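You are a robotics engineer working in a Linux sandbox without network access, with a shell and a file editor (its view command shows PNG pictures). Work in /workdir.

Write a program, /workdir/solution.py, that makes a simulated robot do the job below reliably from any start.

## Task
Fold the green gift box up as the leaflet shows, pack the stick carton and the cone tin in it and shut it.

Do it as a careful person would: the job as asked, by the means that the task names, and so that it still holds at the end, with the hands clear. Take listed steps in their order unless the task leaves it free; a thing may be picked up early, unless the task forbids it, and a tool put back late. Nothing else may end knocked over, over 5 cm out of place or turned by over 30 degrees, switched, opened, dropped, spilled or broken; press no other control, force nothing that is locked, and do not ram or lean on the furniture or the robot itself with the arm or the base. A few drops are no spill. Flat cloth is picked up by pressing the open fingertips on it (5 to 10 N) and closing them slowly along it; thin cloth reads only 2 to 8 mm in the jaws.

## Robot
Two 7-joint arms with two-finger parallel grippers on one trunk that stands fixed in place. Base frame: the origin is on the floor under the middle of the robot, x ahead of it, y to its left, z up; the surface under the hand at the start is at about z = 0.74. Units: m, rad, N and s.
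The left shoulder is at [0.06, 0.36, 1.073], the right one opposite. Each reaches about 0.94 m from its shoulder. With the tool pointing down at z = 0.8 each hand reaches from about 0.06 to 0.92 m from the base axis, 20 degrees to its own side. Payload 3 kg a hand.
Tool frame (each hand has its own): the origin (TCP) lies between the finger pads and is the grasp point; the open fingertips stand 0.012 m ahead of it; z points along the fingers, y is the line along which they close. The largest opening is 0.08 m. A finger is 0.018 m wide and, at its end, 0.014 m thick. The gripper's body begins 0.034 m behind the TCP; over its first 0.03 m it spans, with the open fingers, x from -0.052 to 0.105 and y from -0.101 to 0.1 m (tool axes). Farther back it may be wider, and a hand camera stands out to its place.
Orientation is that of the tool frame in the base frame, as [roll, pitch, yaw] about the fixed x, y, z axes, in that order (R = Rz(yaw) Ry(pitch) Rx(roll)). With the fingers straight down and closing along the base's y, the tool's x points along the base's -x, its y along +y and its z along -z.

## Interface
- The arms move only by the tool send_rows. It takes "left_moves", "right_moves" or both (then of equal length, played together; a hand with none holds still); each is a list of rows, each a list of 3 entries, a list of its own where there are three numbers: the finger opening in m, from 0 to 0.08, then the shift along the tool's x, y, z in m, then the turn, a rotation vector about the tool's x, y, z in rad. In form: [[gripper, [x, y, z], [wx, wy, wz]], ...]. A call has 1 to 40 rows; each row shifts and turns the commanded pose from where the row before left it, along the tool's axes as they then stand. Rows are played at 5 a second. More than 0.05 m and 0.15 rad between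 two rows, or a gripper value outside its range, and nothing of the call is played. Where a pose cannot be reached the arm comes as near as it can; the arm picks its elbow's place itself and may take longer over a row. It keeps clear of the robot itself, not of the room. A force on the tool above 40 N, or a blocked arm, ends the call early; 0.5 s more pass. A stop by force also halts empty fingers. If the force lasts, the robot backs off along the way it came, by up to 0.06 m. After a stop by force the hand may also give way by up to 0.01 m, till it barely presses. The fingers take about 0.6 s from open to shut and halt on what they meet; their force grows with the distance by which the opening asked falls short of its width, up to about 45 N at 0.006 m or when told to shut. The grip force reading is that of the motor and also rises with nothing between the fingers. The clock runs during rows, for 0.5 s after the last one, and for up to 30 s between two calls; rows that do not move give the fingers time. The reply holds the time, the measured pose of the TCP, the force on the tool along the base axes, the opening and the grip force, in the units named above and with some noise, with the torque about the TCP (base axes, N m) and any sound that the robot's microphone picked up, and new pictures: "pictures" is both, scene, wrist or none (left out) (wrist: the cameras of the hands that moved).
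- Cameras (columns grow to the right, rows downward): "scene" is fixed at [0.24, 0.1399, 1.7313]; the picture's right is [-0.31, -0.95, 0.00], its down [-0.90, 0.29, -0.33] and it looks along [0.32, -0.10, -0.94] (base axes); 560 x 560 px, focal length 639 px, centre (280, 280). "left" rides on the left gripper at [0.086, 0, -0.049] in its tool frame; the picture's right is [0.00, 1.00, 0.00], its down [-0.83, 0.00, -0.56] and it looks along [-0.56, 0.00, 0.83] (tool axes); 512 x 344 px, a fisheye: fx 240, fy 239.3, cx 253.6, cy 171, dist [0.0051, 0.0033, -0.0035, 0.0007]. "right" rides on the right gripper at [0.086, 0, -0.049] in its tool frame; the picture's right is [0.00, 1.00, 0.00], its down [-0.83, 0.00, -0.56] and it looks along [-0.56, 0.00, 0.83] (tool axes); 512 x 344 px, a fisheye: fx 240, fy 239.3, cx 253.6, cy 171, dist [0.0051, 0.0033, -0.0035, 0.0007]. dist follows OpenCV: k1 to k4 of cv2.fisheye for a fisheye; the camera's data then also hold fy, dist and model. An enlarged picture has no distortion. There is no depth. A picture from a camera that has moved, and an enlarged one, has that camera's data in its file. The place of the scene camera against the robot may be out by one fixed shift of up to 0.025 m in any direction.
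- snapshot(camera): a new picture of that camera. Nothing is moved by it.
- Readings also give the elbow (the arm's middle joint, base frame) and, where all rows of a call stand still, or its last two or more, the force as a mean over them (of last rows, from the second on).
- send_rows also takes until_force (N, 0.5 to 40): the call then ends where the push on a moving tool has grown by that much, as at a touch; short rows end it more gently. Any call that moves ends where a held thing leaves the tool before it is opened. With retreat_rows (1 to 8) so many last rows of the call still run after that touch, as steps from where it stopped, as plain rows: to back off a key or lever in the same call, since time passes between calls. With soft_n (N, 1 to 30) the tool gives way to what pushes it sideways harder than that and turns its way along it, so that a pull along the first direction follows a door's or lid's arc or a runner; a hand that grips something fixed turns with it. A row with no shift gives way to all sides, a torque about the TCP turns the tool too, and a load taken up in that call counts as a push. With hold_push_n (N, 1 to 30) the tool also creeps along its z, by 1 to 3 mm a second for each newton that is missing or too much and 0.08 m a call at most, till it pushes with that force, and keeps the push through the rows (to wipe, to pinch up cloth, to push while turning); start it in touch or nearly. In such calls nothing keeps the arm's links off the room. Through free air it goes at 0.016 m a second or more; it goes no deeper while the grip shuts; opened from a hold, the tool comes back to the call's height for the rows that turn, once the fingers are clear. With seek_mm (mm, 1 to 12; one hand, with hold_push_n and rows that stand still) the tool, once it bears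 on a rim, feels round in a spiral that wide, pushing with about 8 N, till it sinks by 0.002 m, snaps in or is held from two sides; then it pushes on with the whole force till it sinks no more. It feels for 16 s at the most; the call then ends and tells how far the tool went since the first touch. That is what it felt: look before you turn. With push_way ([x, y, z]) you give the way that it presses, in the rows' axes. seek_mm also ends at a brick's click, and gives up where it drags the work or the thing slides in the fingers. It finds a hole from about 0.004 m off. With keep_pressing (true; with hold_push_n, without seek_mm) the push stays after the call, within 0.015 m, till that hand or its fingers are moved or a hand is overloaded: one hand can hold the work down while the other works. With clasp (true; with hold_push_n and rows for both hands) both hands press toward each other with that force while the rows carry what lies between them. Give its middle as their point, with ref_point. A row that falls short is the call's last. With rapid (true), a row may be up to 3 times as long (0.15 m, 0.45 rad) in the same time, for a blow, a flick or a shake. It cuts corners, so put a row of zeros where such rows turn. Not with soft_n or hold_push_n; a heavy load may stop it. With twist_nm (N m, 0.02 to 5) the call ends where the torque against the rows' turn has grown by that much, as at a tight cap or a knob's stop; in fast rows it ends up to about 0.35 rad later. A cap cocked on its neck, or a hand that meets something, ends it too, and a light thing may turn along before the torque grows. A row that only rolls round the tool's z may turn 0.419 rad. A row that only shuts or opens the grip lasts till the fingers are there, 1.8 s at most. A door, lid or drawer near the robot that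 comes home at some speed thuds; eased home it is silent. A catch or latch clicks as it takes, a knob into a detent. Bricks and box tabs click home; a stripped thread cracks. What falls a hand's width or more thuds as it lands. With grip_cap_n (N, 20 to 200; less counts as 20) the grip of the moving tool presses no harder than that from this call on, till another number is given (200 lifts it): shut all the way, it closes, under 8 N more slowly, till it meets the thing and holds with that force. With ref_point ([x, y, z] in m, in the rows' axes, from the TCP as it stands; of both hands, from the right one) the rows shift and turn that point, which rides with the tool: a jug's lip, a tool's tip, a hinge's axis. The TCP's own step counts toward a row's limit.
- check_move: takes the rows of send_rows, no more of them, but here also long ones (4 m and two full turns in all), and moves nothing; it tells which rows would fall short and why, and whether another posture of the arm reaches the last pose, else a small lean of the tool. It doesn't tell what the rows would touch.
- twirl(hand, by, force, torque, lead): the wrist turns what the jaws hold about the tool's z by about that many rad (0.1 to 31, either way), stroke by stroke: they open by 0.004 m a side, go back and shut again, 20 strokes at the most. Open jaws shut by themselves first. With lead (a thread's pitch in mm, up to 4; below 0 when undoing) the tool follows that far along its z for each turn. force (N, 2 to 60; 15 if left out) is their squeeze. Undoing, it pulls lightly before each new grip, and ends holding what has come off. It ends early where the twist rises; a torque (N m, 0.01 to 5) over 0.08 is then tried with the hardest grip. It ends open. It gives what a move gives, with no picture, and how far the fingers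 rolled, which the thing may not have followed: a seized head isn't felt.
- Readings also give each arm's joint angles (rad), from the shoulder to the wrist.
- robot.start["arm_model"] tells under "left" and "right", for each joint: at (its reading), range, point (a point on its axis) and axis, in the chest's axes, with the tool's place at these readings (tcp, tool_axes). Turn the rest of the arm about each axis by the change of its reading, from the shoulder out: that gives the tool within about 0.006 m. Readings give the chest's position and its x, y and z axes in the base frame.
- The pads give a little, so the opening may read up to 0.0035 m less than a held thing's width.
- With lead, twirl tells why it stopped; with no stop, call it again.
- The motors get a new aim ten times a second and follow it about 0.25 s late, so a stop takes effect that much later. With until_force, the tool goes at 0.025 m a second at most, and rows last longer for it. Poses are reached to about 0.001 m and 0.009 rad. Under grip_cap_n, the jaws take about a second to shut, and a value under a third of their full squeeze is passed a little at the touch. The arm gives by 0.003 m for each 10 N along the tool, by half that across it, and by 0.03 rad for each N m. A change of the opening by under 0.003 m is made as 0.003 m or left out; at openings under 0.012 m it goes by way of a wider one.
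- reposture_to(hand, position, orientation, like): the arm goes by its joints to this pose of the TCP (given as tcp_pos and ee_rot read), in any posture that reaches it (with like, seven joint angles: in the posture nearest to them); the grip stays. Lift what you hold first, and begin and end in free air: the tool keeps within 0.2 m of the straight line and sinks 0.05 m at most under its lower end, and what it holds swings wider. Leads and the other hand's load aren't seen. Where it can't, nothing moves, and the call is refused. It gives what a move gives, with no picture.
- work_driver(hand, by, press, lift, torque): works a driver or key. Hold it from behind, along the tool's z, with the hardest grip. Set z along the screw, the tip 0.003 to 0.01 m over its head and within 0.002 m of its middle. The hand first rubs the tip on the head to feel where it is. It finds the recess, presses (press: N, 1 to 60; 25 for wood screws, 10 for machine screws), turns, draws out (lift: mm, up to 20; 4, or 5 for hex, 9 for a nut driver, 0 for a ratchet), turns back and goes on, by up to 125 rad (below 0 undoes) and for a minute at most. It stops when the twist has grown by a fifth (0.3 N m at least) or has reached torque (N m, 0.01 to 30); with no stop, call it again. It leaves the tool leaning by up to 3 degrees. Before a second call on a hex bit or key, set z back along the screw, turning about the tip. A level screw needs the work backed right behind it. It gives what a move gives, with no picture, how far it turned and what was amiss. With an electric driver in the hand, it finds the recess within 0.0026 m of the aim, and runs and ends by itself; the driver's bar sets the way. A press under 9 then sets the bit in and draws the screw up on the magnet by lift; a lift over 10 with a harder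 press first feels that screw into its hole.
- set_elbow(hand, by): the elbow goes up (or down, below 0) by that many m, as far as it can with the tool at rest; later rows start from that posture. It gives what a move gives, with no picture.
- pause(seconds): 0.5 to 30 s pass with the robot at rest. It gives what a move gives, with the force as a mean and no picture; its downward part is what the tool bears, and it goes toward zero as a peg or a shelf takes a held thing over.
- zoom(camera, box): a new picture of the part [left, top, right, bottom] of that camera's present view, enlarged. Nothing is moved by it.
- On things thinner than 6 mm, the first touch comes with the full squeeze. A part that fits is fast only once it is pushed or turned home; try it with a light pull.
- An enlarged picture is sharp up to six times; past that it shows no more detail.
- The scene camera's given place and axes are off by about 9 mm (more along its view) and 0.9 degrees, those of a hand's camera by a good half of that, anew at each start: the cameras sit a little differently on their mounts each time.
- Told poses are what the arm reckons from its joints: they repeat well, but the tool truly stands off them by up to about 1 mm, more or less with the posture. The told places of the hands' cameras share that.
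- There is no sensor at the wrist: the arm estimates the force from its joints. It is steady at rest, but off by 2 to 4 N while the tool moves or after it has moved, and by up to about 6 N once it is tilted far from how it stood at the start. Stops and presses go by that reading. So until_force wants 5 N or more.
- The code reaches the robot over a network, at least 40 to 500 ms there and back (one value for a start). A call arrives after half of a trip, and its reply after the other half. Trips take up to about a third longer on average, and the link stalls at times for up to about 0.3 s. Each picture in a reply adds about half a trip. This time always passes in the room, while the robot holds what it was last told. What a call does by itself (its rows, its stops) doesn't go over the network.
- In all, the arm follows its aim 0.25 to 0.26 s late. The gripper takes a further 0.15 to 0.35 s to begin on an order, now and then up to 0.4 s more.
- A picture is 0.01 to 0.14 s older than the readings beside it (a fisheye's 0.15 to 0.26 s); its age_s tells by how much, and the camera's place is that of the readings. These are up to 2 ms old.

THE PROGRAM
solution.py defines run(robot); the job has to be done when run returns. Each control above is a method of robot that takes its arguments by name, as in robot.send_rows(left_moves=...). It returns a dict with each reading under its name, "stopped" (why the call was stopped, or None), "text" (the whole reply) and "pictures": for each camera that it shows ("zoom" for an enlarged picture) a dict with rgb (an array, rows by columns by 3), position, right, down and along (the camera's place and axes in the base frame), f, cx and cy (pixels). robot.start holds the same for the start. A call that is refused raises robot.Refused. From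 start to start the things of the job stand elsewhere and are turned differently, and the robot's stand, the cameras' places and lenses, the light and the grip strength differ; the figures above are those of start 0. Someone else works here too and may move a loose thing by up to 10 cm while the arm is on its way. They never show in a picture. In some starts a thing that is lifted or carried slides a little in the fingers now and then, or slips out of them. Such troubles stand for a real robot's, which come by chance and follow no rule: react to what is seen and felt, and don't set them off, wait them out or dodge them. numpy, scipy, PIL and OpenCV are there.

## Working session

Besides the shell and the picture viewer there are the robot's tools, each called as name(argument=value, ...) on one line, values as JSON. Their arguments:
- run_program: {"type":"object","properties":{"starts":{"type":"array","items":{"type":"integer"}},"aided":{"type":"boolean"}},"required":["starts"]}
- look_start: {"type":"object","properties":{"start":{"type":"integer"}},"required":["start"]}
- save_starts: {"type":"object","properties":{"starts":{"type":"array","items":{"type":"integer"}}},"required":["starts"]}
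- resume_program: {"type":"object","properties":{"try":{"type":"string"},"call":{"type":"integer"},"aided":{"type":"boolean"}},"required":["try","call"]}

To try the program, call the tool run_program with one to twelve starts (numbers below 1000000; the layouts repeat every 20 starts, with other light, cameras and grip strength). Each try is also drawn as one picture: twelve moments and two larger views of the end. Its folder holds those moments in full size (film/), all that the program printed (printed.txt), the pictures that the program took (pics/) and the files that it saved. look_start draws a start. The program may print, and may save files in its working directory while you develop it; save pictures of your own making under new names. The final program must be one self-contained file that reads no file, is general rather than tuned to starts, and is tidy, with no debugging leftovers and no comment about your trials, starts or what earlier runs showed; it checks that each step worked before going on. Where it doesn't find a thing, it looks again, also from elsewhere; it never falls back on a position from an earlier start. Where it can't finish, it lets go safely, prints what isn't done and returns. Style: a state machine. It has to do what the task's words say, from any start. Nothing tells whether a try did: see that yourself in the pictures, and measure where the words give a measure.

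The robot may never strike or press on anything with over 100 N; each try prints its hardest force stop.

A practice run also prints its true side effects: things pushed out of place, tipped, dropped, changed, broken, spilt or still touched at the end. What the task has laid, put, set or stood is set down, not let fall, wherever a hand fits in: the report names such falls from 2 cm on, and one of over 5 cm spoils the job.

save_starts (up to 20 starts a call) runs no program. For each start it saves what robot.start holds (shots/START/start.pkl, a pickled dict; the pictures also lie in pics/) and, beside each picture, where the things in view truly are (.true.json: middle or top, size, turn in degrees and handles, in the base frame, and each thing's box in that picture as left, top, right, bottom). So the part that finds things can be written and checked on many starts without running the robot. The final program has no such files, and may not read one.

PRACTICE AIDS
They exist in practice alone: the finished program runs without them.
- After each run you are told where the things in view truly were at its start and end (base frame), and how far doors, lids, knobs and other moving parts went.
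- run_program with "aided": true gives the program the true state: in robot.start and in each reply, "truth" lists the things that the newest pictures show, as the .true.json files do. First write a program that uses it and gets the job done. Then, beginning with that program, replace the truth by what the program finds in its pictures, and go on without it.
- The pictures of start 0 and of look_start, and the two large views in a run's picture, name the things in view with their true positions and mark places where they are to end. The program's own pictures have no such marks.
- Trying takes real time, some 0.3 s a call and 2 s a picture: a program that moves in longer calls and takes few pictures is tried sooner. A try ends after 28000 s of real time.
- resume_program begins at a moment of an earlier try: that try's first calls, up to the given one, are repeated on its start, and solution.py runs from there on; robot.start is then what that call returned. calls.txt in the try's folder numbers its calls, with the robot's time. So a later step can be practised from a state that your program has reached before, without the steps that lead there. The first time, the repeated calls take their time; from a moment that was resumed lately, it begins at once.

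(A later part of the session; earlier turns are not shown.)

```bash
cd /workdir && cat src/p6_steps.py
```

```text
# ---------------------------------------------------------------- the steps

def front_edge_arc(box, hinge, table):
    """Poses in which the left fingers bear on the front wall's edge while it swings up."""
    def pose(angle, squeeze, depth=0.0, lean=0.0):
        c, sn = cs(angle)
        edge = vec(hinge, table + 1.5) + (60.2 - squeeze) * vec(-c, sn) - 1.5 * vec(sn, c)
        return front_pose(box, *(edge + depth * cs(min(lean, 90 - angle))[::-1] * (1, -1)), lean)
    return pose


class Job(Bench):
    """The states. Each begins and ends with the hands free and checks its result."""

    def check(self, state, least):
        """Makes sure that the folds of a state stand at least at an angle."""
        self.look(*NAME, scan=STATES[state].folds)
        for name in STATES[state].folds:
            self.require(name, least)

    def draw_near(self):
        """Brings a box that has been pushed away back within the hands' reach."""
        if not self.stands_at(self.second_place(), 35):
            self.release_front(LEFT, self.hold_front(LEFT))
            self.overlook(*NAME)
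            self.look(*NAME)

    def survey(self):
        """Finds the card, the items and the table, and measures how the hands' cameras sit."""
        arms, aside = self.arms, vec(*((0, 0, 0), (40, -30, 30), (-30, 30, 60))[self.tries["survey"] % 3 - 1])
        arms.move(both(lambda s: survey_pose(s, 400, -s * 210, 290, fwd=-15).moved(aside)))
        views = arms.views(*NAME)
        card = search_card(views, {"x": 520, "y": 0, "yaw": 0}, 350, 180)
        card = fit_card(views, card, {"x": 30, "y": 30, "yaw": 10})
        x, y, _ = frame_of(card).world(0, 60, 0).clip((420, -150, 0), (580, 80, 0))
        for ahead, apart, outward, fwd, side in ((30, 190, 165, 12, 8), (0, 170, 90, 0, -10), (-50, 170, 0, -10, 5)):
            arms.move(both(lambda s: survey_pose(s, x + ahead, y - s * apart, 190, outward, fwd, side).moved(aside / 2)))
            views += arms.views(*NAME)
        self.card = calibrate(views, card)
        if min(agreement([view], fit_card([view], self.card, {"x": 3, "y": 3, "yaw": 1}, (5, 3))) for view in views) < 0.6:
            raise Trouble("the flat card was not seen clearly")
        self.desk = map_desk(views, self.card)
        for s in NAME:
            arms.correct(s, vec(self.card[s, 6], self.card[s, 7], 0))
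        self.note_items(views)

    def needed_room(self):
        """The part of the table that the card and the fingers will still sweep."""
        flat = "front" not in self.card
        first, second = self.first_place() if flat else self.box, self.second_place()
        busy = footprint(second, (-370, -70), (370, 70)) | footprint(second, (-250, -200), (250, 100))
        for t in np.linspace(0, 1, 5):
            busy |= footprint(Frame(*(first.o + t * (second.o - first.o))[:2], -90), (-245, -125), (245, 70))
        if flat:
            path, sense = next_slide(self.box, first, self.desk)
            if sense < 0:
                path += next_slide(path[-1], first, self.desk)[0]
            for frame in path[::3] + [first]:
                busy |= grown(under_card(frame) | footprint(frame, (-195, 110), (195, 145)), 12)
        return busy

    def clear_room(self):
        """Puts aside the items that lie in the way; tells whether there were any."""
        for item in (CARTON, TIN):
            if item not in self.items:
                self.search_item(item)
        busy = self.needed_room()
        in_way = [item for item, frame in self.items.items() if (busy & under_item(item, frame)).any()]
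        for item in in_way:
            self.park(item, busy)
        return bool(in_way)

    def make_room(self):
        """Looks where the items lie now, and puts them aside if need be."""
        self.note_items(self.look(*NAME))
        if self.clear_room():
            self.look(*NAME)

    def align(self):
        """Slides the flat card, by the notches beside its wings, to where both hands can work on it."""
        arms, goal = self.arms, self.first_place()
        self.clear_room()
        path, sense = next_slide(self.box, goal, self.desk)
        swing = wrap(path[-1].yaw - path[0].yaw)

        def strain(s, camera):
            turned = outward_turn(s, path[0].hand((0, 0, 0), camera))
            return max(abs(turned - 65), abs(turned + s * swing - 65))

        camera = {s: min((-90, 90), key=lambda c: strain(s, c)) for s in NAME}

        def notch(frame, out, z):
            return lambda s: notch_pose(frame, s, sense * s, camera[s], out, z[s] if isinstance(z, dict) else z)

        arms.move(both(notch(path[0], 33, 150)), both(notch(path[0], 33, 90)))
        self.note_items(self.look(*NAME))
        box = self.box
        if not self.stands_at(path[0], 15):
            raise Trouble("the card was moved")
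        path = slide_path(box, path[-1], self.desk)
        arms.move(both(notch(box, 33, 12)))
        table = self.touch_table(lambda s, z: notch(box, 33, z)(s), NAME)
        z = {s: table[s] + 0.7 for s in NAME}
        arms.work(both(notch(box, 33, z)), both(notch(box, 0, z), step=8),
                  *(both(notch(frame, 0, z), step=11) for frame in path[1:]), rest(),
                  both(notch(path[-1], 13, 2.5), 2), both(notch(path[-1], 30, 130)))
        self.card.update(x=path[-1].o[0], y=path[-1].o[1], yaw=path[-1].yaw)
        self.note_items(self.look(*NAME))
        self.overlook(*NAME)
        off = abs(goal.local(self.box.o))
        if off[0] > 15 or off[1] > 10 or abs(wrap(self.box.yaw - goal.yaw)) > 4:
            return "align"

    def feel_front_edge(self, table):
        """Pushes the left fingers against the front wall's edge; notes how far back it truly lies."""
        arms, box = self.arms, self.box
        arms.work(to(LEFT, front_pose(box, -120.7, table + 0.4)))
        for push in (3, 6):
            arms.work(to(LEFT, front_pose(box, push - 116.7, table), step=1.2), rest())
            resisted = -arms.lag(LEFT) @ box.R[:, 1]
            if resisted > 1.5:
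                self.edge_error = push - resisted
                return
        raise Trouble("the front edge was not felt")

    def reach_front(self, y, lean):
        """Pins the card with the right hand and brings the left one to the table before it."""
        arms, box = self.arms, self.box
        if outward_turn(RIGHT, arms.aim[RIGHT]) < 150:
            arms.move({RIGHT: box.hand((140, y + 30, 150), 10, gap=70), LEFT: front_pose(box, -140, 130)})
        arms.move({RIGHT: pin_pose(box, y, lean).raised(65), LEFT: front_pose(box, -140, 80)})
        self.look(*NAME)
        if not self.stands_at(box, 15):
            raise Trouble("the card was moved")
        self.pin(RIGHT, pin_pose(self.box, y, lean), 11, -4)
        self.expect({"back": self.card.get("back", 0) + self.card.pop("pitch", 0)}, 3)
        self.slack.pop("pitch", None)
        arms.move(to(LEFT, front_pose(self.box, -135, 50)))
        self.look(LEFT)
        box = self.box
        arms.move(to(LEFT, front_pose(box, -123, 14)))
        return self.touch_table(lambda s, z: front_pose(box, -122, z), [LEFT])[LEFT] - 0.1

    def crease(self):
        """Creases the back hinge by tipping the base up, so that the lid's end will stand off the table."""
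        arms = self.arms
        if self.card.get("pitch", 0) > 9:
            return "front wall"
        if not self.stands_at(self.first_place(), 24):
            return "align"
        self.make_room()
        table = self.reach_front(70, 25)
        self.feel_front_edge(table)
        box, hinge = self.box, vec(56.5 + self.edge_error, table + 1.5)

        def pose(angle, squeeze):
            wall = cs(angle + ramp(angle, (0, 22, 30), (0, 9, 10)))
            edge = hinge + (113 * cs(angle) + (60.2 - squeeze) * wall) * (-1, 1) - 1.5 * wall[::-1]
            return front_pose(box, *edge, ramp(angle, (12, 45), (0, 20)))

        angles = (0, 0.3, 0.8, 1.5, 2.5, 4, 6, 8, 10, 12.5, 15, 17.5, 20, 22.5, 25, 28, 31, 34, 37, 40, 44, 48, 52)
        arms.work(*through(LEFT, (pose(a, ramp(a, (0, 8), (3, 4.3))) for a in angles)), rest(6),
                  *through(LEFT, (pose(44, 2), pose(36, 0), pose(28, -6), front_pose(box, -135, 90, 10))))
        self.unpin(RIGHT, pin_pose(box, 70, 25), 60)
        self.expect({"pitch": 16}, 3)
        self.expect({"back": 0, "front": 0}, 2)
        self.check("crease", 9)

    def front(self):
        """Raises the front wall, in two pushes, and overbends it till it stays upright."""
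        arms = self.arms
        table = self.reach_front(14, 26)
        box, flat = self.box, self.card["front"] < 8
        if flat:
            self.feel_front_edge(table)
        arc = front_edge_arc(box, self.edge_error - 56.5, table)
        if flat:
            angles = (0, 1, 2.5, 4.5, 7, 10, 13, 16, 20, 24, 28, 32, 36, 39)
            arms.work(*through(LEFT, (arc(a, ramp(a, (0, 15), (3.5, 5)), 0, ramp(a, (7, 39), (0, 12))) for a in angles)),
                      rest(5), *through(LEFT, (arc(30, 3, 0, 9), arc(18, 0, 0, 4), arc(12, -4, 0, 4))))
        arms.work(to(LEFT, front_pose(box, -130, 20, 4)))
        self.unpin(RIGHT, pin_pose(box, 14), 12)
        self.pin(RIGHT, pin_pose(box, 32), 8, -1.5)

        harder = 0 if flat else min(self.tries["front wall"] - 1, 2)

        def pose(a):
            squeeze = ramp(a, (11, 18, 30, 45, 70), (1.5 + harder, 2.5 + harder, 1.5 + harder, 0.5, 0))
            return arc(a, squeeze, ramp(a, (35, 70), (8, 12)), ramp(a, (12, 50, 90, 145, 159), (0, 24, 32, 32, 30)))

        angles = (13, 16, 20, 25, 30, 36, 43, 51, 60, 70, 81, 92, 103, 113, 122, 129, 135, 140, 144, 148, 152, 156, 159)
        arms.work(*through(LEFT, (front_pose(box, -122, table + 4, 2), arc(11, -3, 8), arc(11, 0, 8))),
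                  to(LEFT, pose(11), 2), *through(LEFT, map(pose, angles)))
        arms.wait(20)
        arms.work(*through(LEFT, map(pose, (148, 135, 120, 105, 90, 78))),
                  *through(LEFT, (front_pose(box, -95, 55, 22), front_pose(box, -110, 130, 10))))
        self.expect({"front": 91, "left front ear": -33, "right front ear": -33}, 5)
        self.look(*NAME, scan=STATES["front wall"].folds)
        self.unpin(RIGHT, pin_pose(box, 32), 110)
        self.expect({"pitch": self.card["back"], "back": 0}, 3)
        self.require("front", 85)

    def back(self):
        """Raises the back wall by the lid's end and overbends it till it stays upright."""
        arms, box = self.arms, self.box

        def pin_at():
            return self.box.hand((-203, 0, 3), 180, gap=72)

        arms.move({RIGHT: rear_pose(box, 200, 240 if self.card["back"] > 30 else 170), LEFT: pin_at().raised(150)})
        arms.reposture(LEFT, pin_at().raised(130))
        arms.move({RIGHT: rear_pose(box, 286, 110), LEFT: pin_at().raised(70)})
        self.look(*NAME)
        if not self.stands_at(box, 15):
            raise Trouble("the card was moved")
        pinned = pin_at()
        arms.move(to(LEFT, pinned.raised(45)))
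        self.pin(LEFT, pinned, 8, 1.5)
        self.expect({"back": self.card["back"] + self.card.pop("pitch", 0)}, 3)
        self.slack.pop("pitch", None)
        self.look(*NAME)
        box = self.box

        def behind(angle, radius, lean):
            lid = cs(angle + ramp(radius, (61, 130, 200), (0, 6, 9.5)))
            spot = (56.5, 1.5) + min(radius, 61.2) * cs(angle) + max(radius - 61.2, 0) * lid + 1.5 * lid[::-1] * (1, -1)
            return rear_pose(box, *spot, lean)

        def at_end(angle):
            lean, flap = ramp(angle, (16, 24, 50, 70), (0, 8, 28, 42)), angle + ramp(angle, (18, 45), (0, 9))
            end = (56.5, 1.5) + 61.2 * cs(angle) + 163.9 * cs(flap) + 1.5 * cs(flap)[::-1] * (1, -1)
            return rear_pose(box, *(end - ramp(angle, (25, 55), (24, 15)) * cs(min(lean, 90 - flap))[::-1]), lean)

        arms.move(to(RIGHT, rear_pose(box, 286, 70)), to(RIGHT, rear_pose(box, 284, 40)))
        arms.work(to(RIGHT, at_end(16), 3), *through(RIGHT, map(at_end, range(19, 65, 3))),
                  *through(RIGHT, (behind(a, 210, ramp(a, (64, 72), (38, 42))) for a in range(68, 105, 4))),
                  *through(RIGHT, (behind(104 + (210 - r) / 40, r, 42) for r in range(195, 40, -15))), rest(),
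                  *through(RIGHT, (behind(a, 48, ramp(a, (114, 134), (40, 36)))
                                   for a in (114, 121, 128, 134, 139, 142, 145, 148, 151, 154, 156))))
        arms.wait(15)
        arms.work(*through(RIGHT, (behind(140, 48, 36), behind(120, 48, 38), behind(100, 48, 43),
                                   rear_pose(box, 110, 50, 45), rear_pose(box, 170, 60, 30))))
        self.unpin(LEFT, pinned, 90)
        arms.move({RIGHT: box.hand((210, 190, 130), 45, -10, 10, 80), LEFT: overlook_pose(box, LEFT)},
                  to(RIGHT, box.hand((260, 110, 150), 0, -6, 15)))
        self.overlook(*NAME)
        self.expect({"back": 85, "lid": 0, "left back ear": -8, "right back ear": -8}, 4)
        self.check("back wall", 70)

    def ears(self, s):
        """Folds both ears on one side in while the other hand holds the box."""
        arms = self.arms
        self.make_room()
        if s == LEFT:
            arms.reposture(s, arms.aim[s], -0.55)  # so that its wrist will turn away from the other arm
        held = self.hold_front(-s)
        self.look(s)
        for wall in ("back", "front"):
            name, box, angle = f"{NAME[s]} {wall} ear", self.box, min(self.card[wall] + 2, 90)
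            if self.card[name] > 60:
                continue

            def pose(a):
                return ear_pose(box, s, wall, angle, a)

            if wall == "back":
                arms.move(to(s, box.hand((s * 260, 110, 130), -90 + s * 90, -6, s * 20, 80)))
            first = 1.3 * min(self.card[name], 0) - 9
            arms.move(*through(s, (pose(first - 7).drawn_back(110), pose(first - 2).drawn_back(30), pose(first))))
            last, stays = ((130, 135, 138), 72) if wall == "back" else ((131, 139, 146, 150, 152), 82)
            angles = (*np.arange(first + 12, 24, 8), 28, 40, 53, 67, 82, 96, 110, 121, *last)
            arms.work(*through(s, map(pose, angles)), rest(14),
                      *through(s, map(pose, (130, 112, 94, 75, 55, 40))), to(s, pose(40).drawn_back(100)))
            self.expect({name: stays}, 4)
        self.overlook(s)
        self.release_front(-s, held)
        self.overlook(-s)
        self.check(f"{NAME[s]} ears", 50)

    def lift_side(self, s, held):
        """Tips the box by its lid to get the fingers under a side flap that lies flat."""
        box = self.box

        def holder(radius, roll=0.0):
            return {-s: tuck_grip_pose(held, -s, 90, radius, 0, roll)}

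        self.arms.work(to(s, side_pose(box, s, 250, 30, 30)) | holder(203, 8.5),
                       to(s, side_pose(box, s, 230, 18, 30), 2), to(s, raising_pose(box, s, 0, 8.5), 3), rest(3),
                       *(to(s, raising_pose(box, s, 24 * t, 8.5 * (1 - t))) | holder(203, 8.5 * (1 - t))
                         for t in np.linspace(0.1, 1, 10)), holder(199.5) | rest(2), rest())

    def fold_side(self, s, held):
        """Stands a side flap upright and folds it in over the ears with the back of one finger."""
        arms, box = self.arms, self.box
        arms.move(to(s, side_pose(box, s, 260, 100, 20)))
        if self.card.get(f"{NAME[s]} outer", 0) < 25:
            self.lift_side(s, held)
        else:
            arms.work(to(s, side_pose(box, s, 260, 30, 30)), to(s, raising_pose(box, s, 24), step=10))
        arms.work(*through(s, (raising_pose(box, s, a) for a in (27, 30, 34, 39, 44, 50, 56, 61, 66, 71, 76, 81, 86, 89))),
                  rest(3), *through(s, (folding_pose(box, s, *FOLD_OVER[0], gap) for gap in range(8, 65, 8))), rest(4))
        arms.work(*through(s, (folding_pose(box, s, *spot) for spot in FOLD_OVER[1:]), step=6), rest(2))

    def gather_side(self, s):
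        """Takes a side flap that has sprung half open between the fingers again."""
        box = self.box
        poses = [gathering_pose(box, s, a, ramp(a, (40, 89), (46, 34))) for a in np.linspace(36, 89, 12)]
        self.arms.move(to(s, poses[0].drawn_back(150)), to(s, poses[0].drawn_back(100)))
        self.arms.work(to(s, poses[0], step=10), *through(s, poses[1:]), rest(2),
                       *through(s, (gathering_pose(box, s, 89, lean) for lean in (28, 21, 14, 7, 0))),
                       to(s, box.hand((s * 90, -8, 24)), step=5))

    def lock_side(self, s):
        """Pinches the two walls together and presses their top with the palm; tells whether the tabs clicked."""
        arms, box, clicks = self.arms, self.box, self.arms.clicks

        def astride(x, z, gap, rows=1):
            return to(s, box.hand((s * x, -8, z), gap=gap), rows)

        def squeeze():
            wide = arms.width(s) + 8
            arms.work(astride(103, 24, wide), rest(2), astride(103, 28, wide), rest(2), astride(103, 28, 0), rest(4))

        def press(depth):
            arms.work(astride(104, 24, 13), rest(3), astride(104, depth, 13, 6), rest(2))

        def press_pinched(depth):
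            arms.work(astride(104, depth, 0), rest(3), astride(104, depth, 13), rest(3), astride(104, 12, 13, 2), rest(2))

        arms.work(astride(100, 24, 35), rest(2), astride(101, 24, 20), rest(3), astride(103, 24, 0), rest(4))
        caught = arms.width(s) > 6
        self.expect({f"{NAME[s]} outer": 50, f"{NAME[s]} top": 45 * caught, f"{NAME[s]} inner": 55 * caught}, 6)
        for attempt in range(4 * caught):
            if attempt or arms.width(s) > 10.5:
                squeeze()
            if 6 < arms.width(s) < 12:
                press(14)
                for depth in (15, 13.5):
                    if arms.clicks == clicks:
                        press_pinched(depth)
            if arms.clicks > clicks:
                arms.work(astride(104, 10, 13, 3), rest(2))
                break
        arms.work(astride(104, 20, 50), rest(3), astride(104, 130, 50))
        return arms.clicks > clicks

    def side(self, s):
        """Raises a side flap, folds it in over the ears and presses it till its tabs click home."""
        name = NAME[s]
        self.make_room()
        self.draw_near()
        held = self.hold_tuck(-s)
        self.look(s)
        if self.card.get(f"{name} inner", 0) > 25 and self.card[f"{name} outer"] > 25:
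            self.gather_side(s)
        else:
            self.fold_side(s, held)
        locked = self.lock_side(s)
        self.overlook(s)
        self.release_tuck(-s, held)
        self.overlook(-s)
        if not locked:
            raise Trouble(f"the {name} side did not lock")
        self.expect({f"{name} outer": 89.5, f"{name} top": 88.5, f"{name} inner": 91, f"{name} front ear": 89.5,
                     f"{name} back ear": 89.5, "front": 89, "back": 89.5, "lid": 0}, 1.0)
        self.look(*NAME)

    def pack_tin(self):
        """Sets the tin down in a front corner, out of the carton's way."""
        arms = self.arms
        corner = -self.hand_for(CARTON) if CARTON in self.items else RIGHT
        s = self.pick(TIN)
        box = self.box
        spot = box.hand((corner * 42, -19, 14.5), side=-corner * 7, gap=0)
        arms.move(to(s, arms.aim[s].raised(100)), to(s, box.hand((s * 270, -40, 120))),
                  to(s, box.hand((corner * 42, -40, 115))), to(s, spot.raised(80)), to(s, spot.raised(15)),
                  to(s, spot, 4), rest())
        self.put(60, spot.raised(115))
        self.overlook(s)
        self.look(*NAME)
        if CARTON not in self.items:
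            return "inspection"

    def pack_carton(self):
        """Rests the carton's far end on the base and lets the other end down."""
        arms = self.arms
        s = self.pick(CARTON, 60)
        box = self.box
        spot = carton_pose(box, s, 0)
        above = spot.moved(box.R @ (0, -20, 110))
        arms.move(to(s, arms.aim[s].raised(140)), to(s, box.tool((s * 200, -60, 200), attitude(90 - s * 90, 10))),
                  to(s, above), to(s, spot.raised(30)), to(s, spot, 6), rest())
        self.put(44, above)
        self.overlook(s)
        self.look(*NAME)

    def inspect(self):
        """Looks into the box: both items must lie in it, clear of where the lid's flaps come down."""
        arms, views = self.arms, []
        for s in NAME:
            arms.move(to(s, self.box.hand((s * 150, -40, 240), -90 + s * 90, gap=80)),
                      to(s, self.box.hand((-s * 50, -30, 240), -90 + s * 90, side=-s * 10)))
            views += arms.views(s)
            inside = footprint(self.box, (-105, -58), (105, 58))
            seen = {item: best_sighting(views, self.card, item, inside, CARD) for item in (TIN, CARTON)}
            arms.move(to(s, self.box.hand((s * 150, -40, 240), -90 + s * 90)))
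            self.overlook(s)
            if all(sighting and sighting.whole for sighting in seen.values()):
                break
        for item, state in ((TIN, "tin"), (CARTON, "carton")):
            if not seen[item]:
                return state
            self.items.pop(item, None)
        if self.tries["inspection"] < 5 and any(self.straighten(item, seen[item].frame) for item in seen):
            return "inspection"

    def straighten(self, item, lying):
        """Drags an item by its top if it lies too near the front or a side; tells whether it did."""
        box, way = self.box, cs(wrap(lying.yaw - self.box.yaw, 180))
        middle = box.local(lying.o)[:2]
        half = abs(way) * (item.length - item.width) / 2 + item.width / 2
        if item is CARTON:
            half = (abs(way) * item.length + abs(way[::-1]) * item.width) / 2
        if abs(middle[0]) + half[0] < 87 and middle[1] - half[1] > -51:
            return False
        shift = middle.clip(half - (80, 43), (80, 55) - half) - middle
        s = LEFT if middle[0] < 0 else RIGHT
        spot = middle + way * np.clip(s * 40 - middle[0] - shift[0] / 2, *vec(-0.4, 0.4) * item.length)
        self.arms.move(to(s, box.hand((s * 200, -40, 150), gap=0)), to(s, dragging_pose(box, s, spot, 120)),
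                       to(s, dragging_pose(box, s, spot, 28)))
        self.arms.work(to(s, dragging_pose(box, s, spot, 19.5), 4), rest(),
                       to(s, dragging_pose(box, s, spot + shift, 19.5), step=3), rest(),
                       to(s, dragging_pose(box, s, spot + shift, 25), 2), to(s, dragging_pose(box, s, spot, 120)),
                       to(s, box.hand((s * 200, -40, 150))))
        self.overlook(s)
        return True

    def wing(self, s):
        """Overbends a wing of the lid, so that it will pass inside the side wall."""
        arms, name = self.arms, f"{NAME[s]} wing"
        self.draw_near()
        held = self.hold_tuck(-s)
        self.look(s)
        box = self.box

        def pose(a):
            return wing_pose(box, s, a)

        arms.move(to(s, box.hand((s * 260, 60, 190), -90 + s * 70, gap=0)),
                  *through(s, (pose(-35).drawn_back(90), pose(-30).drawn_back(30), pose(-25))))
        arms.work(*through(s, map(pose, (-5, 3, 10, 18, 28, 40, 53, 67, 82, 96, 110, 121, 130, 137, 144, 151, 158, 165))))
        arms.wait(6)
        arms.work(*through(s, map(pose, (145, 125, 105, 85, 65, 45))), to(s, pose(45).drawn_back(100)))
        self.overlook(s)
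        self.release_tuck(-s, held)
        self.overlook(-s)
        self.expect({name: 96}, 4)
        self.check(name, 72)

    def tuck(self):
        """Creases the tuck flap while the left hand holds the side wall."""
        self.draw_near()
        arms, box, first = self.arms, self.box, self.card.get("tuck", 0)
        wall = box.hand((-105.2, -28, 46), fwd=25)
        clear = wall.raised(20).drawn_back(90)
        arms.move({LEFT: box.hand((-190, -55, 180), -100, 12, gap=50), RIGHT: box.hand((220, 30, 270), 0, 0, 20, 60)},
                  to(LEFT, clear), to(LEFT, wall.drawn_back(35)), to(LEFT, wall, step=20))
        self.pinch(LEFT, 9.5)
        arms.work(to(LEFT, wall.raised(-2), 2), rest())
        arms.move(*through(RIGHT, (box.hand((200, 56, 280), 180, 0, 35), crease_pose(box, first).drawn_back(70))),
                  to(RIGHT, crease_pose(box, first), step=25))
        self.pinch(RIGHT, CARD)
        angles = [a for a in (3, 7, 12, 18, 24, 31, 38, 45, 51, 57, 63, 68, 73, 78) if a > first]
        arms.work(to(RIGHT, crease_pose(box, first, down=2), 2),
                  *through(RIGHT, (crease_pose(box, a, down=2) for a in angles)))
        arms.wait(4)
        arms.work(*through(RIGHT, (crease_pose(box, a, down=ramp(a, (52, 78), (0, 2))) for a in (72, 65, 58, 52, 46))),
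                  rest(2), grip(RIGHT, 40), rest(2), to(RIGHT, crease_pose(box, 46).drawn_back(70)))
        arms.work(to(LEFT, wall, 2), grip(LEFT, 50), rest(2), to(LEFT, wall.drawn_back(35)), to(LEFT, clear))
        self.overlook(*NAME)
        self.expect({"tuck": 43}, 4)
        self.check("tuck flap", 28)

    def shut(self):
        """Bends the tuck flap under with one finger, leads it in behind the front wall and presses the lid home."""
        if self.card["lid"] < 10:
            self.draw_near()
        arms, box, lid, tuck = self.arms, self.box, max(self.card["lid"], 0), self.card["tuck"] - 4
        gap, radius = 36.6, 76.8

        def tucking(lid, tuck, gap=60.0):
            return lid_pose(box, tucking_spot(lid, tuck, max(0, lid - 31)), max(0, lid - 31), gap)

        def pressing(lid, lean=0.0, gap=gap + 24):
            return pressing_pose(box, lid, radius, lean, gap)

        arms.move({RIGHT: box.hand((200, 10, 260), -10, gap=60), LEFT: steadying_pose(box, 0).drawn_back(110)},
                  to(LEFT, steadying_pose(box, 0).drawn_back(25)))
        arms.work(*through(LEFT, (steadying_pose(box, -6), steadying_pose(box, -2))), rest(),
                  to(LEFT, steadying_pose(box, 8.5), 8), rest(2))
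        if not 5 < arms.lag(LEFT)[2] < 13:
            raise Trouble("the fingertips did not land on the side")
        if lid < 66:
            arms.move(*through(RIGHT, (tucking(lid, tuck).raised(50), tucking(lid, tuck).raised(5))))
            bends = [(max(a, lid), max(b, tuck)) for a, b in LID_WAY]
            arms.work(*through(RIGHT, (tucking(*bend) for bend in bends[:8]), step=6), rest(2),
                      *through(RIGHT, (tucking(*bends[7], g) for g in (52, 45, gap))), rest(4))
            arms.work(*through(RIGHT, (tucking(*bend, gap) for bend in bends[8:]), step=6), rest(3))
            arms.work(*through(RIGHT, (pressing(max(66.5, 66 + i), 30 - 5 * i, gap + 4 * i) for i in range(7))), rest(2))
        else:
            arms.move(to(RIGHT, pressing(66).raised(60)), to(RIGHT, pressing(66)))
        arms.work(*through(RIGHT, map(pressing, (74, 77, 80, 83, 86, 88, 90, 91, 92.4))), rest(12))
        blocked = arms.lag(RIGHT)[2] > 3.5
        arms.work(*through(RIGHT, map(pressing, (88, 84, 80, 70))), to(RIGHT, pressing(70).raised(120)))
        arms.work(to(LEFT, steadying_pose(box, -3), 4), to(LEFT, steadying_pose(box, -3).drawn_back(110)))
        self.overlook(*NAME)
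        if blocked:
            raise Trouble("the lid does not go home")
        self.expect({"lid": 90, "tuck": 90}, 1.5)
        self.check("lid", 82)


State = namedtuple("State", "action folds tries retry", defaults=({}, 3, None))
EAR_RANGE = (-40, 100)
STATES = {
    "survey": State(Job.survey),
    "align": State(Job.align, tries=9),
    "crease": State(Job.crease, {"pitch": (0, 30)}, 5),
    "front wall": State(Job.front, {"front": (0, 105)}, 4),
    "back wall": State(Job.back, {"back": (0, 100)}, 4),
    "right ears": State(lambda job: job.ears(RIGHT), {"right back ear": EAR_RANGE, "right front ear": EAR_RANGE}),
    "left ears": State(lambda job: job.ears(LEFT), {"left back ear": EAR_RANGE, "left front ear": EAR_RANGE}),
    "left side": State(lambda job: job.side(LEFT), {"left outer": (0, 90)}, 5),
    "right side": State(lambda job: job.side(RIGHT), {"right outer": (0, 90)}, 5),
    "tin": State(Job.pack_tin, tries=5, retry="inspection"),
    "carton": State(Job.pack_carton, tries=5, retry="inspection"),
    "inspection": State(Job.inspect, tries=12),
    "right wing": State(lambda job: job.wing(RIGHT), {"right wing": (0, 120)}),
    "left wing": State(lambda job: job.wing(LEFT), {"left wing": (0, 120)}),
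    "tuck flap": State(Job.tuck, {"tuck": (0, 54)}),
    "lid": State(Job.shut, {"lid": (0, 92)}, 5),
}


def run(robot):
    """Goes through the states in order, unless one names another; after trouble it tries again."""
    job, order = Job(robot), [*STATES, "done"]
    name, troubled = order[0], False
    while name != "done" and job.tries[name] < STATES[name].tries:
        state = STATES[name]
        job.tries[name] += 1
        try:
            if troubled:
                job.recover(state.folds)
            name, troubled = state.action(job) or order[order.index(name) + 1], False
        except (Trouble, robot.Refused) as trouble:
            print(f"{name}: {trouble}")
            name, troubled = state.retry or name, True
    if name != "done":
        with suppress(Trouble, robot.Refused):
            job.let_go()
        print("Not done:", ", ".join(order[order.index(name):-1]))
```

```bash
cd /workdir && cat src/p3_arms.py src/p4_poses.py
```

```text
# ---------------------------------------------------------------- moving

def to(s, pose, rows=1, step=40.0):
    """A waypoint of one hand, reached in at least so many rows of at most this step."""
    return {s: pose, "rows": rows, "step": step}


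def both(pose_of, rows=1, step=40.0):
    return {LEFT: pose_of(LEFT), RIGHT: pose_of(RIGHT), "rows": rows, "step": step}


def through(s, poses, step=40.0):
    return [to(s, pose, step=step) for pose in poses]


def grip(s, gap):
    return {s: Pose(None, None, gap)}


def rest(rows=1):
    return {"rows": rows}


def rotation_vector(a, b):
    return Rotation.from_matrix(a.T @ b).as_rotvec()


def outward_turn(s, pose):
    """How far a hand's camera is turned from the robot towards the hand's own side."""
    return (s * np.degrees(np.arctan2(-pose.R[1, 0], -pose.R[0, 0])) + 110) % 360 - 110


def rows_between(start, ways):
    """The poses of both hands, row by row, along a list of waypoints."""
    path, now = [], start
    for way in ways:
        goal = {s: Pose(*(old if new is None else new for old, new in zip(now[s], way.get(s, now[s]))))
                for s in NAME}
        swings, turns, count = {}, {}, way.get("rows", 1)
        for s in NAME:
            swing = s * (outward_turn(s, goal[s]) - outward_turn(s, now[s]))
            swings[s] = swing if abs(swing) > 120 else 0.0
            turns[s] = rotation_vector(turn(z=swings[s]) @ now[s].R, goal[s].R)
            count = max(count, np.linalg.norm(goal[s].p - now[s].p) / way.get("step", 40.0),
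                        (np.linalg.norm(turns[s]) + np.radians(abs(swings[s]))) / 0.13)
        count = int(np.ceil(count - 1e-6))
        path += [{s: Pose(now[s].p + t * (goal[s].p - now[s].p),
                          turn(z=t * swings[s]) @ now[s].R @ cv2.Rodrigues(t * turns[s])[0], goal[s].gap)
                  for s in NAME} for t in np.arange(1, count + 1) / count]
        now = goal
    return path


class Arms:
    """Both arms, with the poses that they were last told to take."""

    def __init__(self, robot):
        self.robot, self.reply, self.clicks = robot, robot.start, 0
        self.offset = {s: np.zeros(3) for s in NAME}
        self.aim = {s: self.measured(s) for s in NAME}
        self.load = None

    def correct(self, s, offset):
        """Notes by how much a hand truly stands off the place that its arm tells."""
        self.aim = {**self.aim, s: self.aim[s].moved(offset - self.offset[s])}
        self.offset[s] = offset

    def measured(self, s):
        axes = Rotation.from_euler("xyz", self.reply[f"{NAME[s]}_ee_rot"]).as_matrix()
        return Pose(1000 * vec(*self.reply[f"{NAME[s]}_tcp_pos"]) - TABLE + self.offset[s], axes, self.width(s))

    def width(self, s):
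        return float(np.clip(1000 * self.reply[f"{NAME[s]}_width"], 0, 80))

    def joints(self, s):
        return vec(*self.reply[f"{NAME[s]}_joint angles"])

    def lag(self, s):
        """How far a hand is held off its aim."""
        return self.measured(s).p - self.aim[s].p

    def move(self, *ways, resumes=0, **options):
        """Follows waypoints. After a stop by force it takes up the way again, so many times."""
        movers = hands = [s for s in NAME if any(s in way for way in ways)] or [LEFT]
        path, shortfalls = rows_between(self.aim, ways), 0
        while path:
            batch = path[:40]
            self.reply = self.robot.send_rows(**{f"{NAME[s]}_moves": self._rows(s, batch) for s in hands}, **options)
            text = self.reply["text"]
            self.clicks += "".join(re.findall(r"heard:.*", text)).count("click")
            stop = re.search(r"(?:stopped|ended) \D*(\d+).*", text)
            short = re.search(r"out of reach\D*(\d+)", text)
            row = int(np.clip(int((stop or short)[1]), 1, len(batch))) if stop or short else len(batch)
            told, path = batch[row - 1], path[row:]
            if not stop:
                self.aim = {s: self.measured(s).opened(told[s].gap) if f"{NAME[s]} hand out of reach" in text
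                            else told[s] for s in NAME}
                shortfalls += bool(short)
                if shortfalls > 8 or any(np.linalg.norm(self.aim[s].p - told[s].p) > 15 for s in NAME):
                    raise Trouble("a pose was out of reach")
                path = rows_between(self.aim, path[:1]) + path[1:] if short else path
                continue
            self.aim, hands = {s: self.measured(s).opened(told[s].gap) for s in NAME}, list(NAME)
            if "left the tool" not in stop[0]:
                resumes -= 1
            elif self.load:
                self.load = None
                raise Trouble("an item slipped from the fingers")
            if resumes < 0:
                raise Trouble("a hand met something")
            holds = [to(s, told[s], step=2) for s in NAME if s not in movers]
            path = rows_between(self.aim, [*holds, {**told, "step": 2.0}]) + path

    def work(self, *ways, **options):
        """The same in touch with the card, where a brief jolt is no reason to give up."""
        self.move(*ways, resumes=4, **options)

    def _rows(self, s, path):
        poses = [self.aim[s]] + [row[s] for row in path]
        return [[b.gap / 1000, (a.R.T @ (b.p - a.p) / 1000).tolist(), rotation_vector(a.R, b.R).tolist()]
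                for a, b in zip(poses, poses[1:])]

    def reposture(self, s, pose, swing=0.0):
        """Goes to a pose with the wrist well bent and the elbow up, or swung aside by so many radians."""
        try:
            self.reply = self.robot.reposture_to(
                hand=NAME[s], position=((pose.p - self.offset[s] + TABLE) / 1000).tolist(),
                orientation=Rotation.from_matrix(pose.R).as_euler("xyz").tolist(),
                like=[0.1 - swing, 0.3, swing, 2.3, 0.0, 0.5, 0.1 - np.radians(outward_turn(s, pose))])
        except self.robot.Refused:
            self.move(to(s, pose))
            return
        if self.reply["stopped"]:
            self.aim = {h: self.measured(h).opened(self.aim[h].gap) for h in NAME}
            raise Trouble("a hand met something")
        self.aim = {**self.aim, s: pose.opened(self.aim[s].gap)}

    def wait(self, seconds):
        self.robot.pause(seconds=seconds)

    def views(self, *sides):
        """New pictures from the cameras of these hands."""
        hands = {s: self.measured(s) for s in NAME}
        return [View(self.robot.snapshot(camera=NAME[s])["pictures"][NAME[s]], s, hands) for s in sides]


# ---------------------------------------------------------------- where the hands go

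UP = vec(0, 0, 1)
SHOULDER = {s: vec(60, -360 * s, 333) for s in NAME}
PIVOT = (0, 40, 0)


def from_shoulder(s, point):
    return np.linalg.norm((point - SHOULDER[s])[..., :2], axis=-1)


def blend(x, knots, table):
    """The row of a table that lies at x between its knots."""
    return [ramp(x, knots, column) for column in np.transpose(table)]


def survey_pose(s, x, y, z, outward=0.0, fwd=0.0, side=0.0):
    return FACING.hand((-y, x, z), -90 + s * outward, fwd, s * side, gap=80)


def overlook_pose(box, s):
    facing = Frame(np.clip(box.o[0], 415, 540), np.clip(box.o[1], -90, 90), np.clip(wrap(box.yaw + 90), -10, 10) - 90)
    return facing.hand((s * 250, -10, 210), -90 + s * 65, side=s * 12, gap=80)


def slide_path(start, goal, desk):
    """The places through which the flat card slides, keeping off the leaflet."""
    swing, a, b = wrap(goal.yaw - start.yaw), start.world(*PIVOT), goal.world(*PIVOT)
    count = int((np.linalg.norm(b - a) + 2.9 * abs(swing)) / 10) + 2
    path = [start]
    for t in np.arange(1, count + 1) / count:
        R, pivot = turn(z=start.yaw + t * swing), a + t * (b - a)
        pivot[0] = min(pivot[0], desk.foot - 30 - ((EDGE_XY - PIVOT[:2]) @ R[0, :2]).max())
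        path.append(Frame(*(pivot - R @ PIVOT)[:2], start.yaw + t * swing))
    return path


def next_slide(start, goal, desk):
    """The next stretch of the card's way; one that lies far turned round needs two."""
    turned = wrap(start.yaw - goal.yaw)
    if abs(turned) <= 100:
        return slide_path(start, goal, desk), 1
    yaw = goal.yaw + 80 * np.sign(turned)
    pivot = vec(min(desk.foot - 280, max(desk.edge + 175, 460)), -60 * np.sign(turned), 0)
    return slide_path(start, Frame(*(pivot - turn(z=yaw) @ PIVOT)[:2], yaw), desk), -1


def notch_pose(card, s, notch, camera, out, z):
    """Shut fingers in the notch between an ear and a wing, or so far outside it."""
    point = (notch * (127 + out), 123.5 + 0.25 * out, z)
    lean = ramp(from_shoulder(s, card.world(*point)), (735, 800), (0, 12))
    return card.hand(point, camera, side=-notch * lean, gap=0, touch=(-notch * 14, 0))


def front_pose(box, y, z, lean=0.0):
    """The left fingers at the front wall's edge, to both sides of its thumb cut."""
    return box.hand((0, y, z), -90, lean, gap=26, touch=(0, 9))


def rear_pose(box, y, z, lean=0.0):
    """The right fingers behind the lid or the back wall."""
    return box.hand((20, y, z), 90, -lean, gap=70, touch=(0, -9))


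def pin_pose(box, y, lean=26):
    """The right fingertips on the card's middle line."""
    return box.hand((0, y, 3 + 9 * cs(lean)[1]), 90, -lean, gap=70)


def front_grip_pose(box, s, z, gap=None):
    return box.hand((s * 60, -56.5 - 0.035 * z, z), -90 + s * 90, 2, s * 20, gap)


def tuck_grip_pose(box, s, angle, radius, gap=None, roll=0.0):
    """A hand on the upright tuck flap; `roll` tips the box up about its edge on that side."""
    y, z = (56.5, 1.5) + radius * cs(angle)
    pose = box.hand((s * 50, y, z), -90 + s * 90, angle - 90, s * 8, gap)
    tip, edge = box.R @ turn(y=s * roll) @ box.R.T, box.world(s * 108.2, 0, 0)
    return Pose(edge + tip @ (pose.p - edge) + UP * roll / 8.5, tip @ pose.R, gap)


def flap_pose(box, s, hinge, along, normal, posture, gap):
    """A fingertip on the outer face of a flap that swings about an upright hinge."""
    camera, fwd, side, z, radius = posture
    axes = attitude(-90 + s * (camera + 90), fwd, s * side)
    half = 9 * abs(normal @ axes[:, 0]) + (7 if gap else 14) * abs(normal @ axes[:, 1])
    tips = hinge + radius * along + (CARD / 2 + half) * normal
    tips[2] = z
    return box.tool(tips + s * (gap / 2 + 7 if gap else 0) * axes[:, 1], axes, gap)


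EAR_POSTURES = {
    "back": ((20, -14, 30, 32, 43), (5, -8, 30, 30, 40), (-35, -6, 38, 32, 38), (-45, -8, 43, 27, 35)),
    "front": ((-75, 5, 15, 31, 36), (-75, 5, 17, 31, 36), (-77, 4, 21, 29, 37), (-78, 2, 23, 29, 35))}
WING_POSTURES = ((-13, -26, 30, 130, 38), (-32, -17, 38, 127, 38), (-52, 7, 44, 126, 38), (-62, 31, 50, 126, 38))


def ear_pose(box, s, wall, wall_angle, angle):
    u, posture = (1 if wall == "back" else -1), blend(angle, (-28, 0, 65, 132), EAR_POSTURES[wall])
    (c, sn), (wall_c, wall_s) = cs(angle), cs(wall_angle)
    out, inward = vec(s, 0, 0), vec(0, -u * wall_s, wall_c)
    hinge = vec(s * 105, u * (56.5 + posture[3] * wall_c), 0)
    return flap_pose(box, s, hinge, c * out + sn * inward, sn * out - c * inward, posture, 80 if u > 0 else 0)


def wing_pose(box, s, angle):
    c, sn = cs(angle)
    posture = blend(angle, (-10, 50, 110, 165), WING_POSTURES)
    return flap_pose(box, s, vec(s * 97, 56.5, 0), vec(s * c, -sn, 0), vec(s * sn, c, 0), posture, 0)


def side_pose(box, s, x, z, lean, outward=90.0, normal=(1, 0), y=0.0):
    """Shut fingers that touch a side flap, whose outer face has this normal, at a point."""
    axes, normal = attitude(-90 + s * outward, side=s * lean), vec(s * normal[0], 0, normal[1])
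    tips = vec(s * x, y, z) + axes[:, :2] @ ((9, 14) * np.sign(np.round(normal @ axes[:, :2], 6)))
    tips[1] = y
    return box.tool(tips, axes, 0)


def raising_pose(box, s, angle, roll=0.0):
    """Shut fingers that lift a side flap to an angle, while the box is tipped by `roll`."""
    short, depth = ramp(angle, (0, 14), (0, 1.2)), ramp(angle, (0, 24, 45, 89), (36, 35, 32, 30))
    lean = ramp(angle, (0, 24, 40, 65, 89), (30, 35, 44, 38, 16))
    angle += roll
    c, sn = cs(angle)
    end = 216.4 * cs(roll) + (-108.2, 1.5) + (126.3 - short) * vec(c, sn) + 1.5 * vec(sn, -c)
    x, z = end - depth * cs(min(lean, 90 - angle))[::-1]
    outward, y = blend(angle, (56, 86), ((90, 0), (0, -8)))
    return side_pose(box, s, x, z, lean, outward, (sn, -c) if angle > 50 else (1, 0), y)


FOLD_OVER = ((109.7, 96, 15), (98, 95.5, 13), (88, 90, 10), (79.5, 81, 6), (73.5, 71, 2), (71, 64.5, 0),
             (70, 60, 0), (68, 55, 0), (62, 48, 0), (58, 40, 0), (58, 24, 0))


def folding_pose(box, s, x, z, lean, gap=64.0):
    """The back of the inner finger on a side flap."""
    return box.hand((s * x, -8, z), side=s * lean, gap=gap, touch=(-s * (gap / 2 + 14), 0))


def gathering_pose(box, s, angle, lean, gap=48.0):
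    """The outer fingertip on a side's outer wall, which stands at an angle."""
    x, z = (108.2, 1.5) + 45 * cs(angle) + 1.5 * cs(angle - 90)
    return box.hand((s * x, -8, z), side=s * lean, gap=gap, touch=(s * gap / 2, 0))


def crease_pose(box, angle, gap=None, down=0.0):
    """The right hand on the tuck flap, which is bent forward by an angle."""
    c, sn = cs(angle)
    return box.hand((66, 56.5 - 27 * sn, 172.5 + 27 * c - down), 180, angle, 55, gap)


def steadying_pose(box, press):
    """The left fingertips on the top edge of the left side, leaning away from the lid."""
    return box.hand((0.4 * press - 109, 0, 63.5 - press), 180, side=-45, gap=72)


def along_lid(angle):
    return vec(-cs(angle)[1], cs(angle)[0])


LID_HINGE = vec(56.5, 62.7)
LID_WAY = ((0, 42), (0, 52), (1, 62), (3, 72), (6, 82), (9, 92), (12, 100), (15, 106), (19, 110), (25, 114),
           *((lid, 118) for lid in (31, 35, 40, 45, 50, 54, 58, 61, 64, 66)))


def tucking_spot(lid, tuck, lean):
    """Where the front finger bears on the tuck flap, as Y and z."""
    flap = lid + tuck
    spot = LID_HINGE + 109.8 * along_lid(lid) + 33 * along_lid(flap) + 1.5 * cs(flap)
    return spot + (14 * (along_lid(flap) + cs(lean)) if flap < 90 + lean else 0)


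def lid_pose(box, spot, lean, gap):
    """The right hand with the inner edge of its front fingertip at a spot, near the hand that steadies the box."""
    return box.hand((-30, *(spot + cs(lean) * gap / 2)), 0, lean, gap=gap)


def pressing_pose(box, lid, radius, lean, gap):
    """The same with its rear fingertip on the lid, so far from the hinge."""
    return lid_pose(box, LID_HINGE + radius * along_lid(lid) + 1.5 * cs(lid) - gap * cs(lean), lean, gap)


def dragging_pose(box, s, spot, z):
    """Shut fingertips on top of an item in the box."""
    return box.hand((*spot[:2], z), -90, ramp(spot[1], (-20, 15), (0, 24)), -s * 15, gap=0, touch=(-s * 14, -9))


def carton_pose(box, s, gap):
    """The hand that holds the carton by one end, leaning in over the front wall."""
    return box.tool((s * 46, 3, 67), attitude(90 - s * 90, 38, -s * 24), gap)
```

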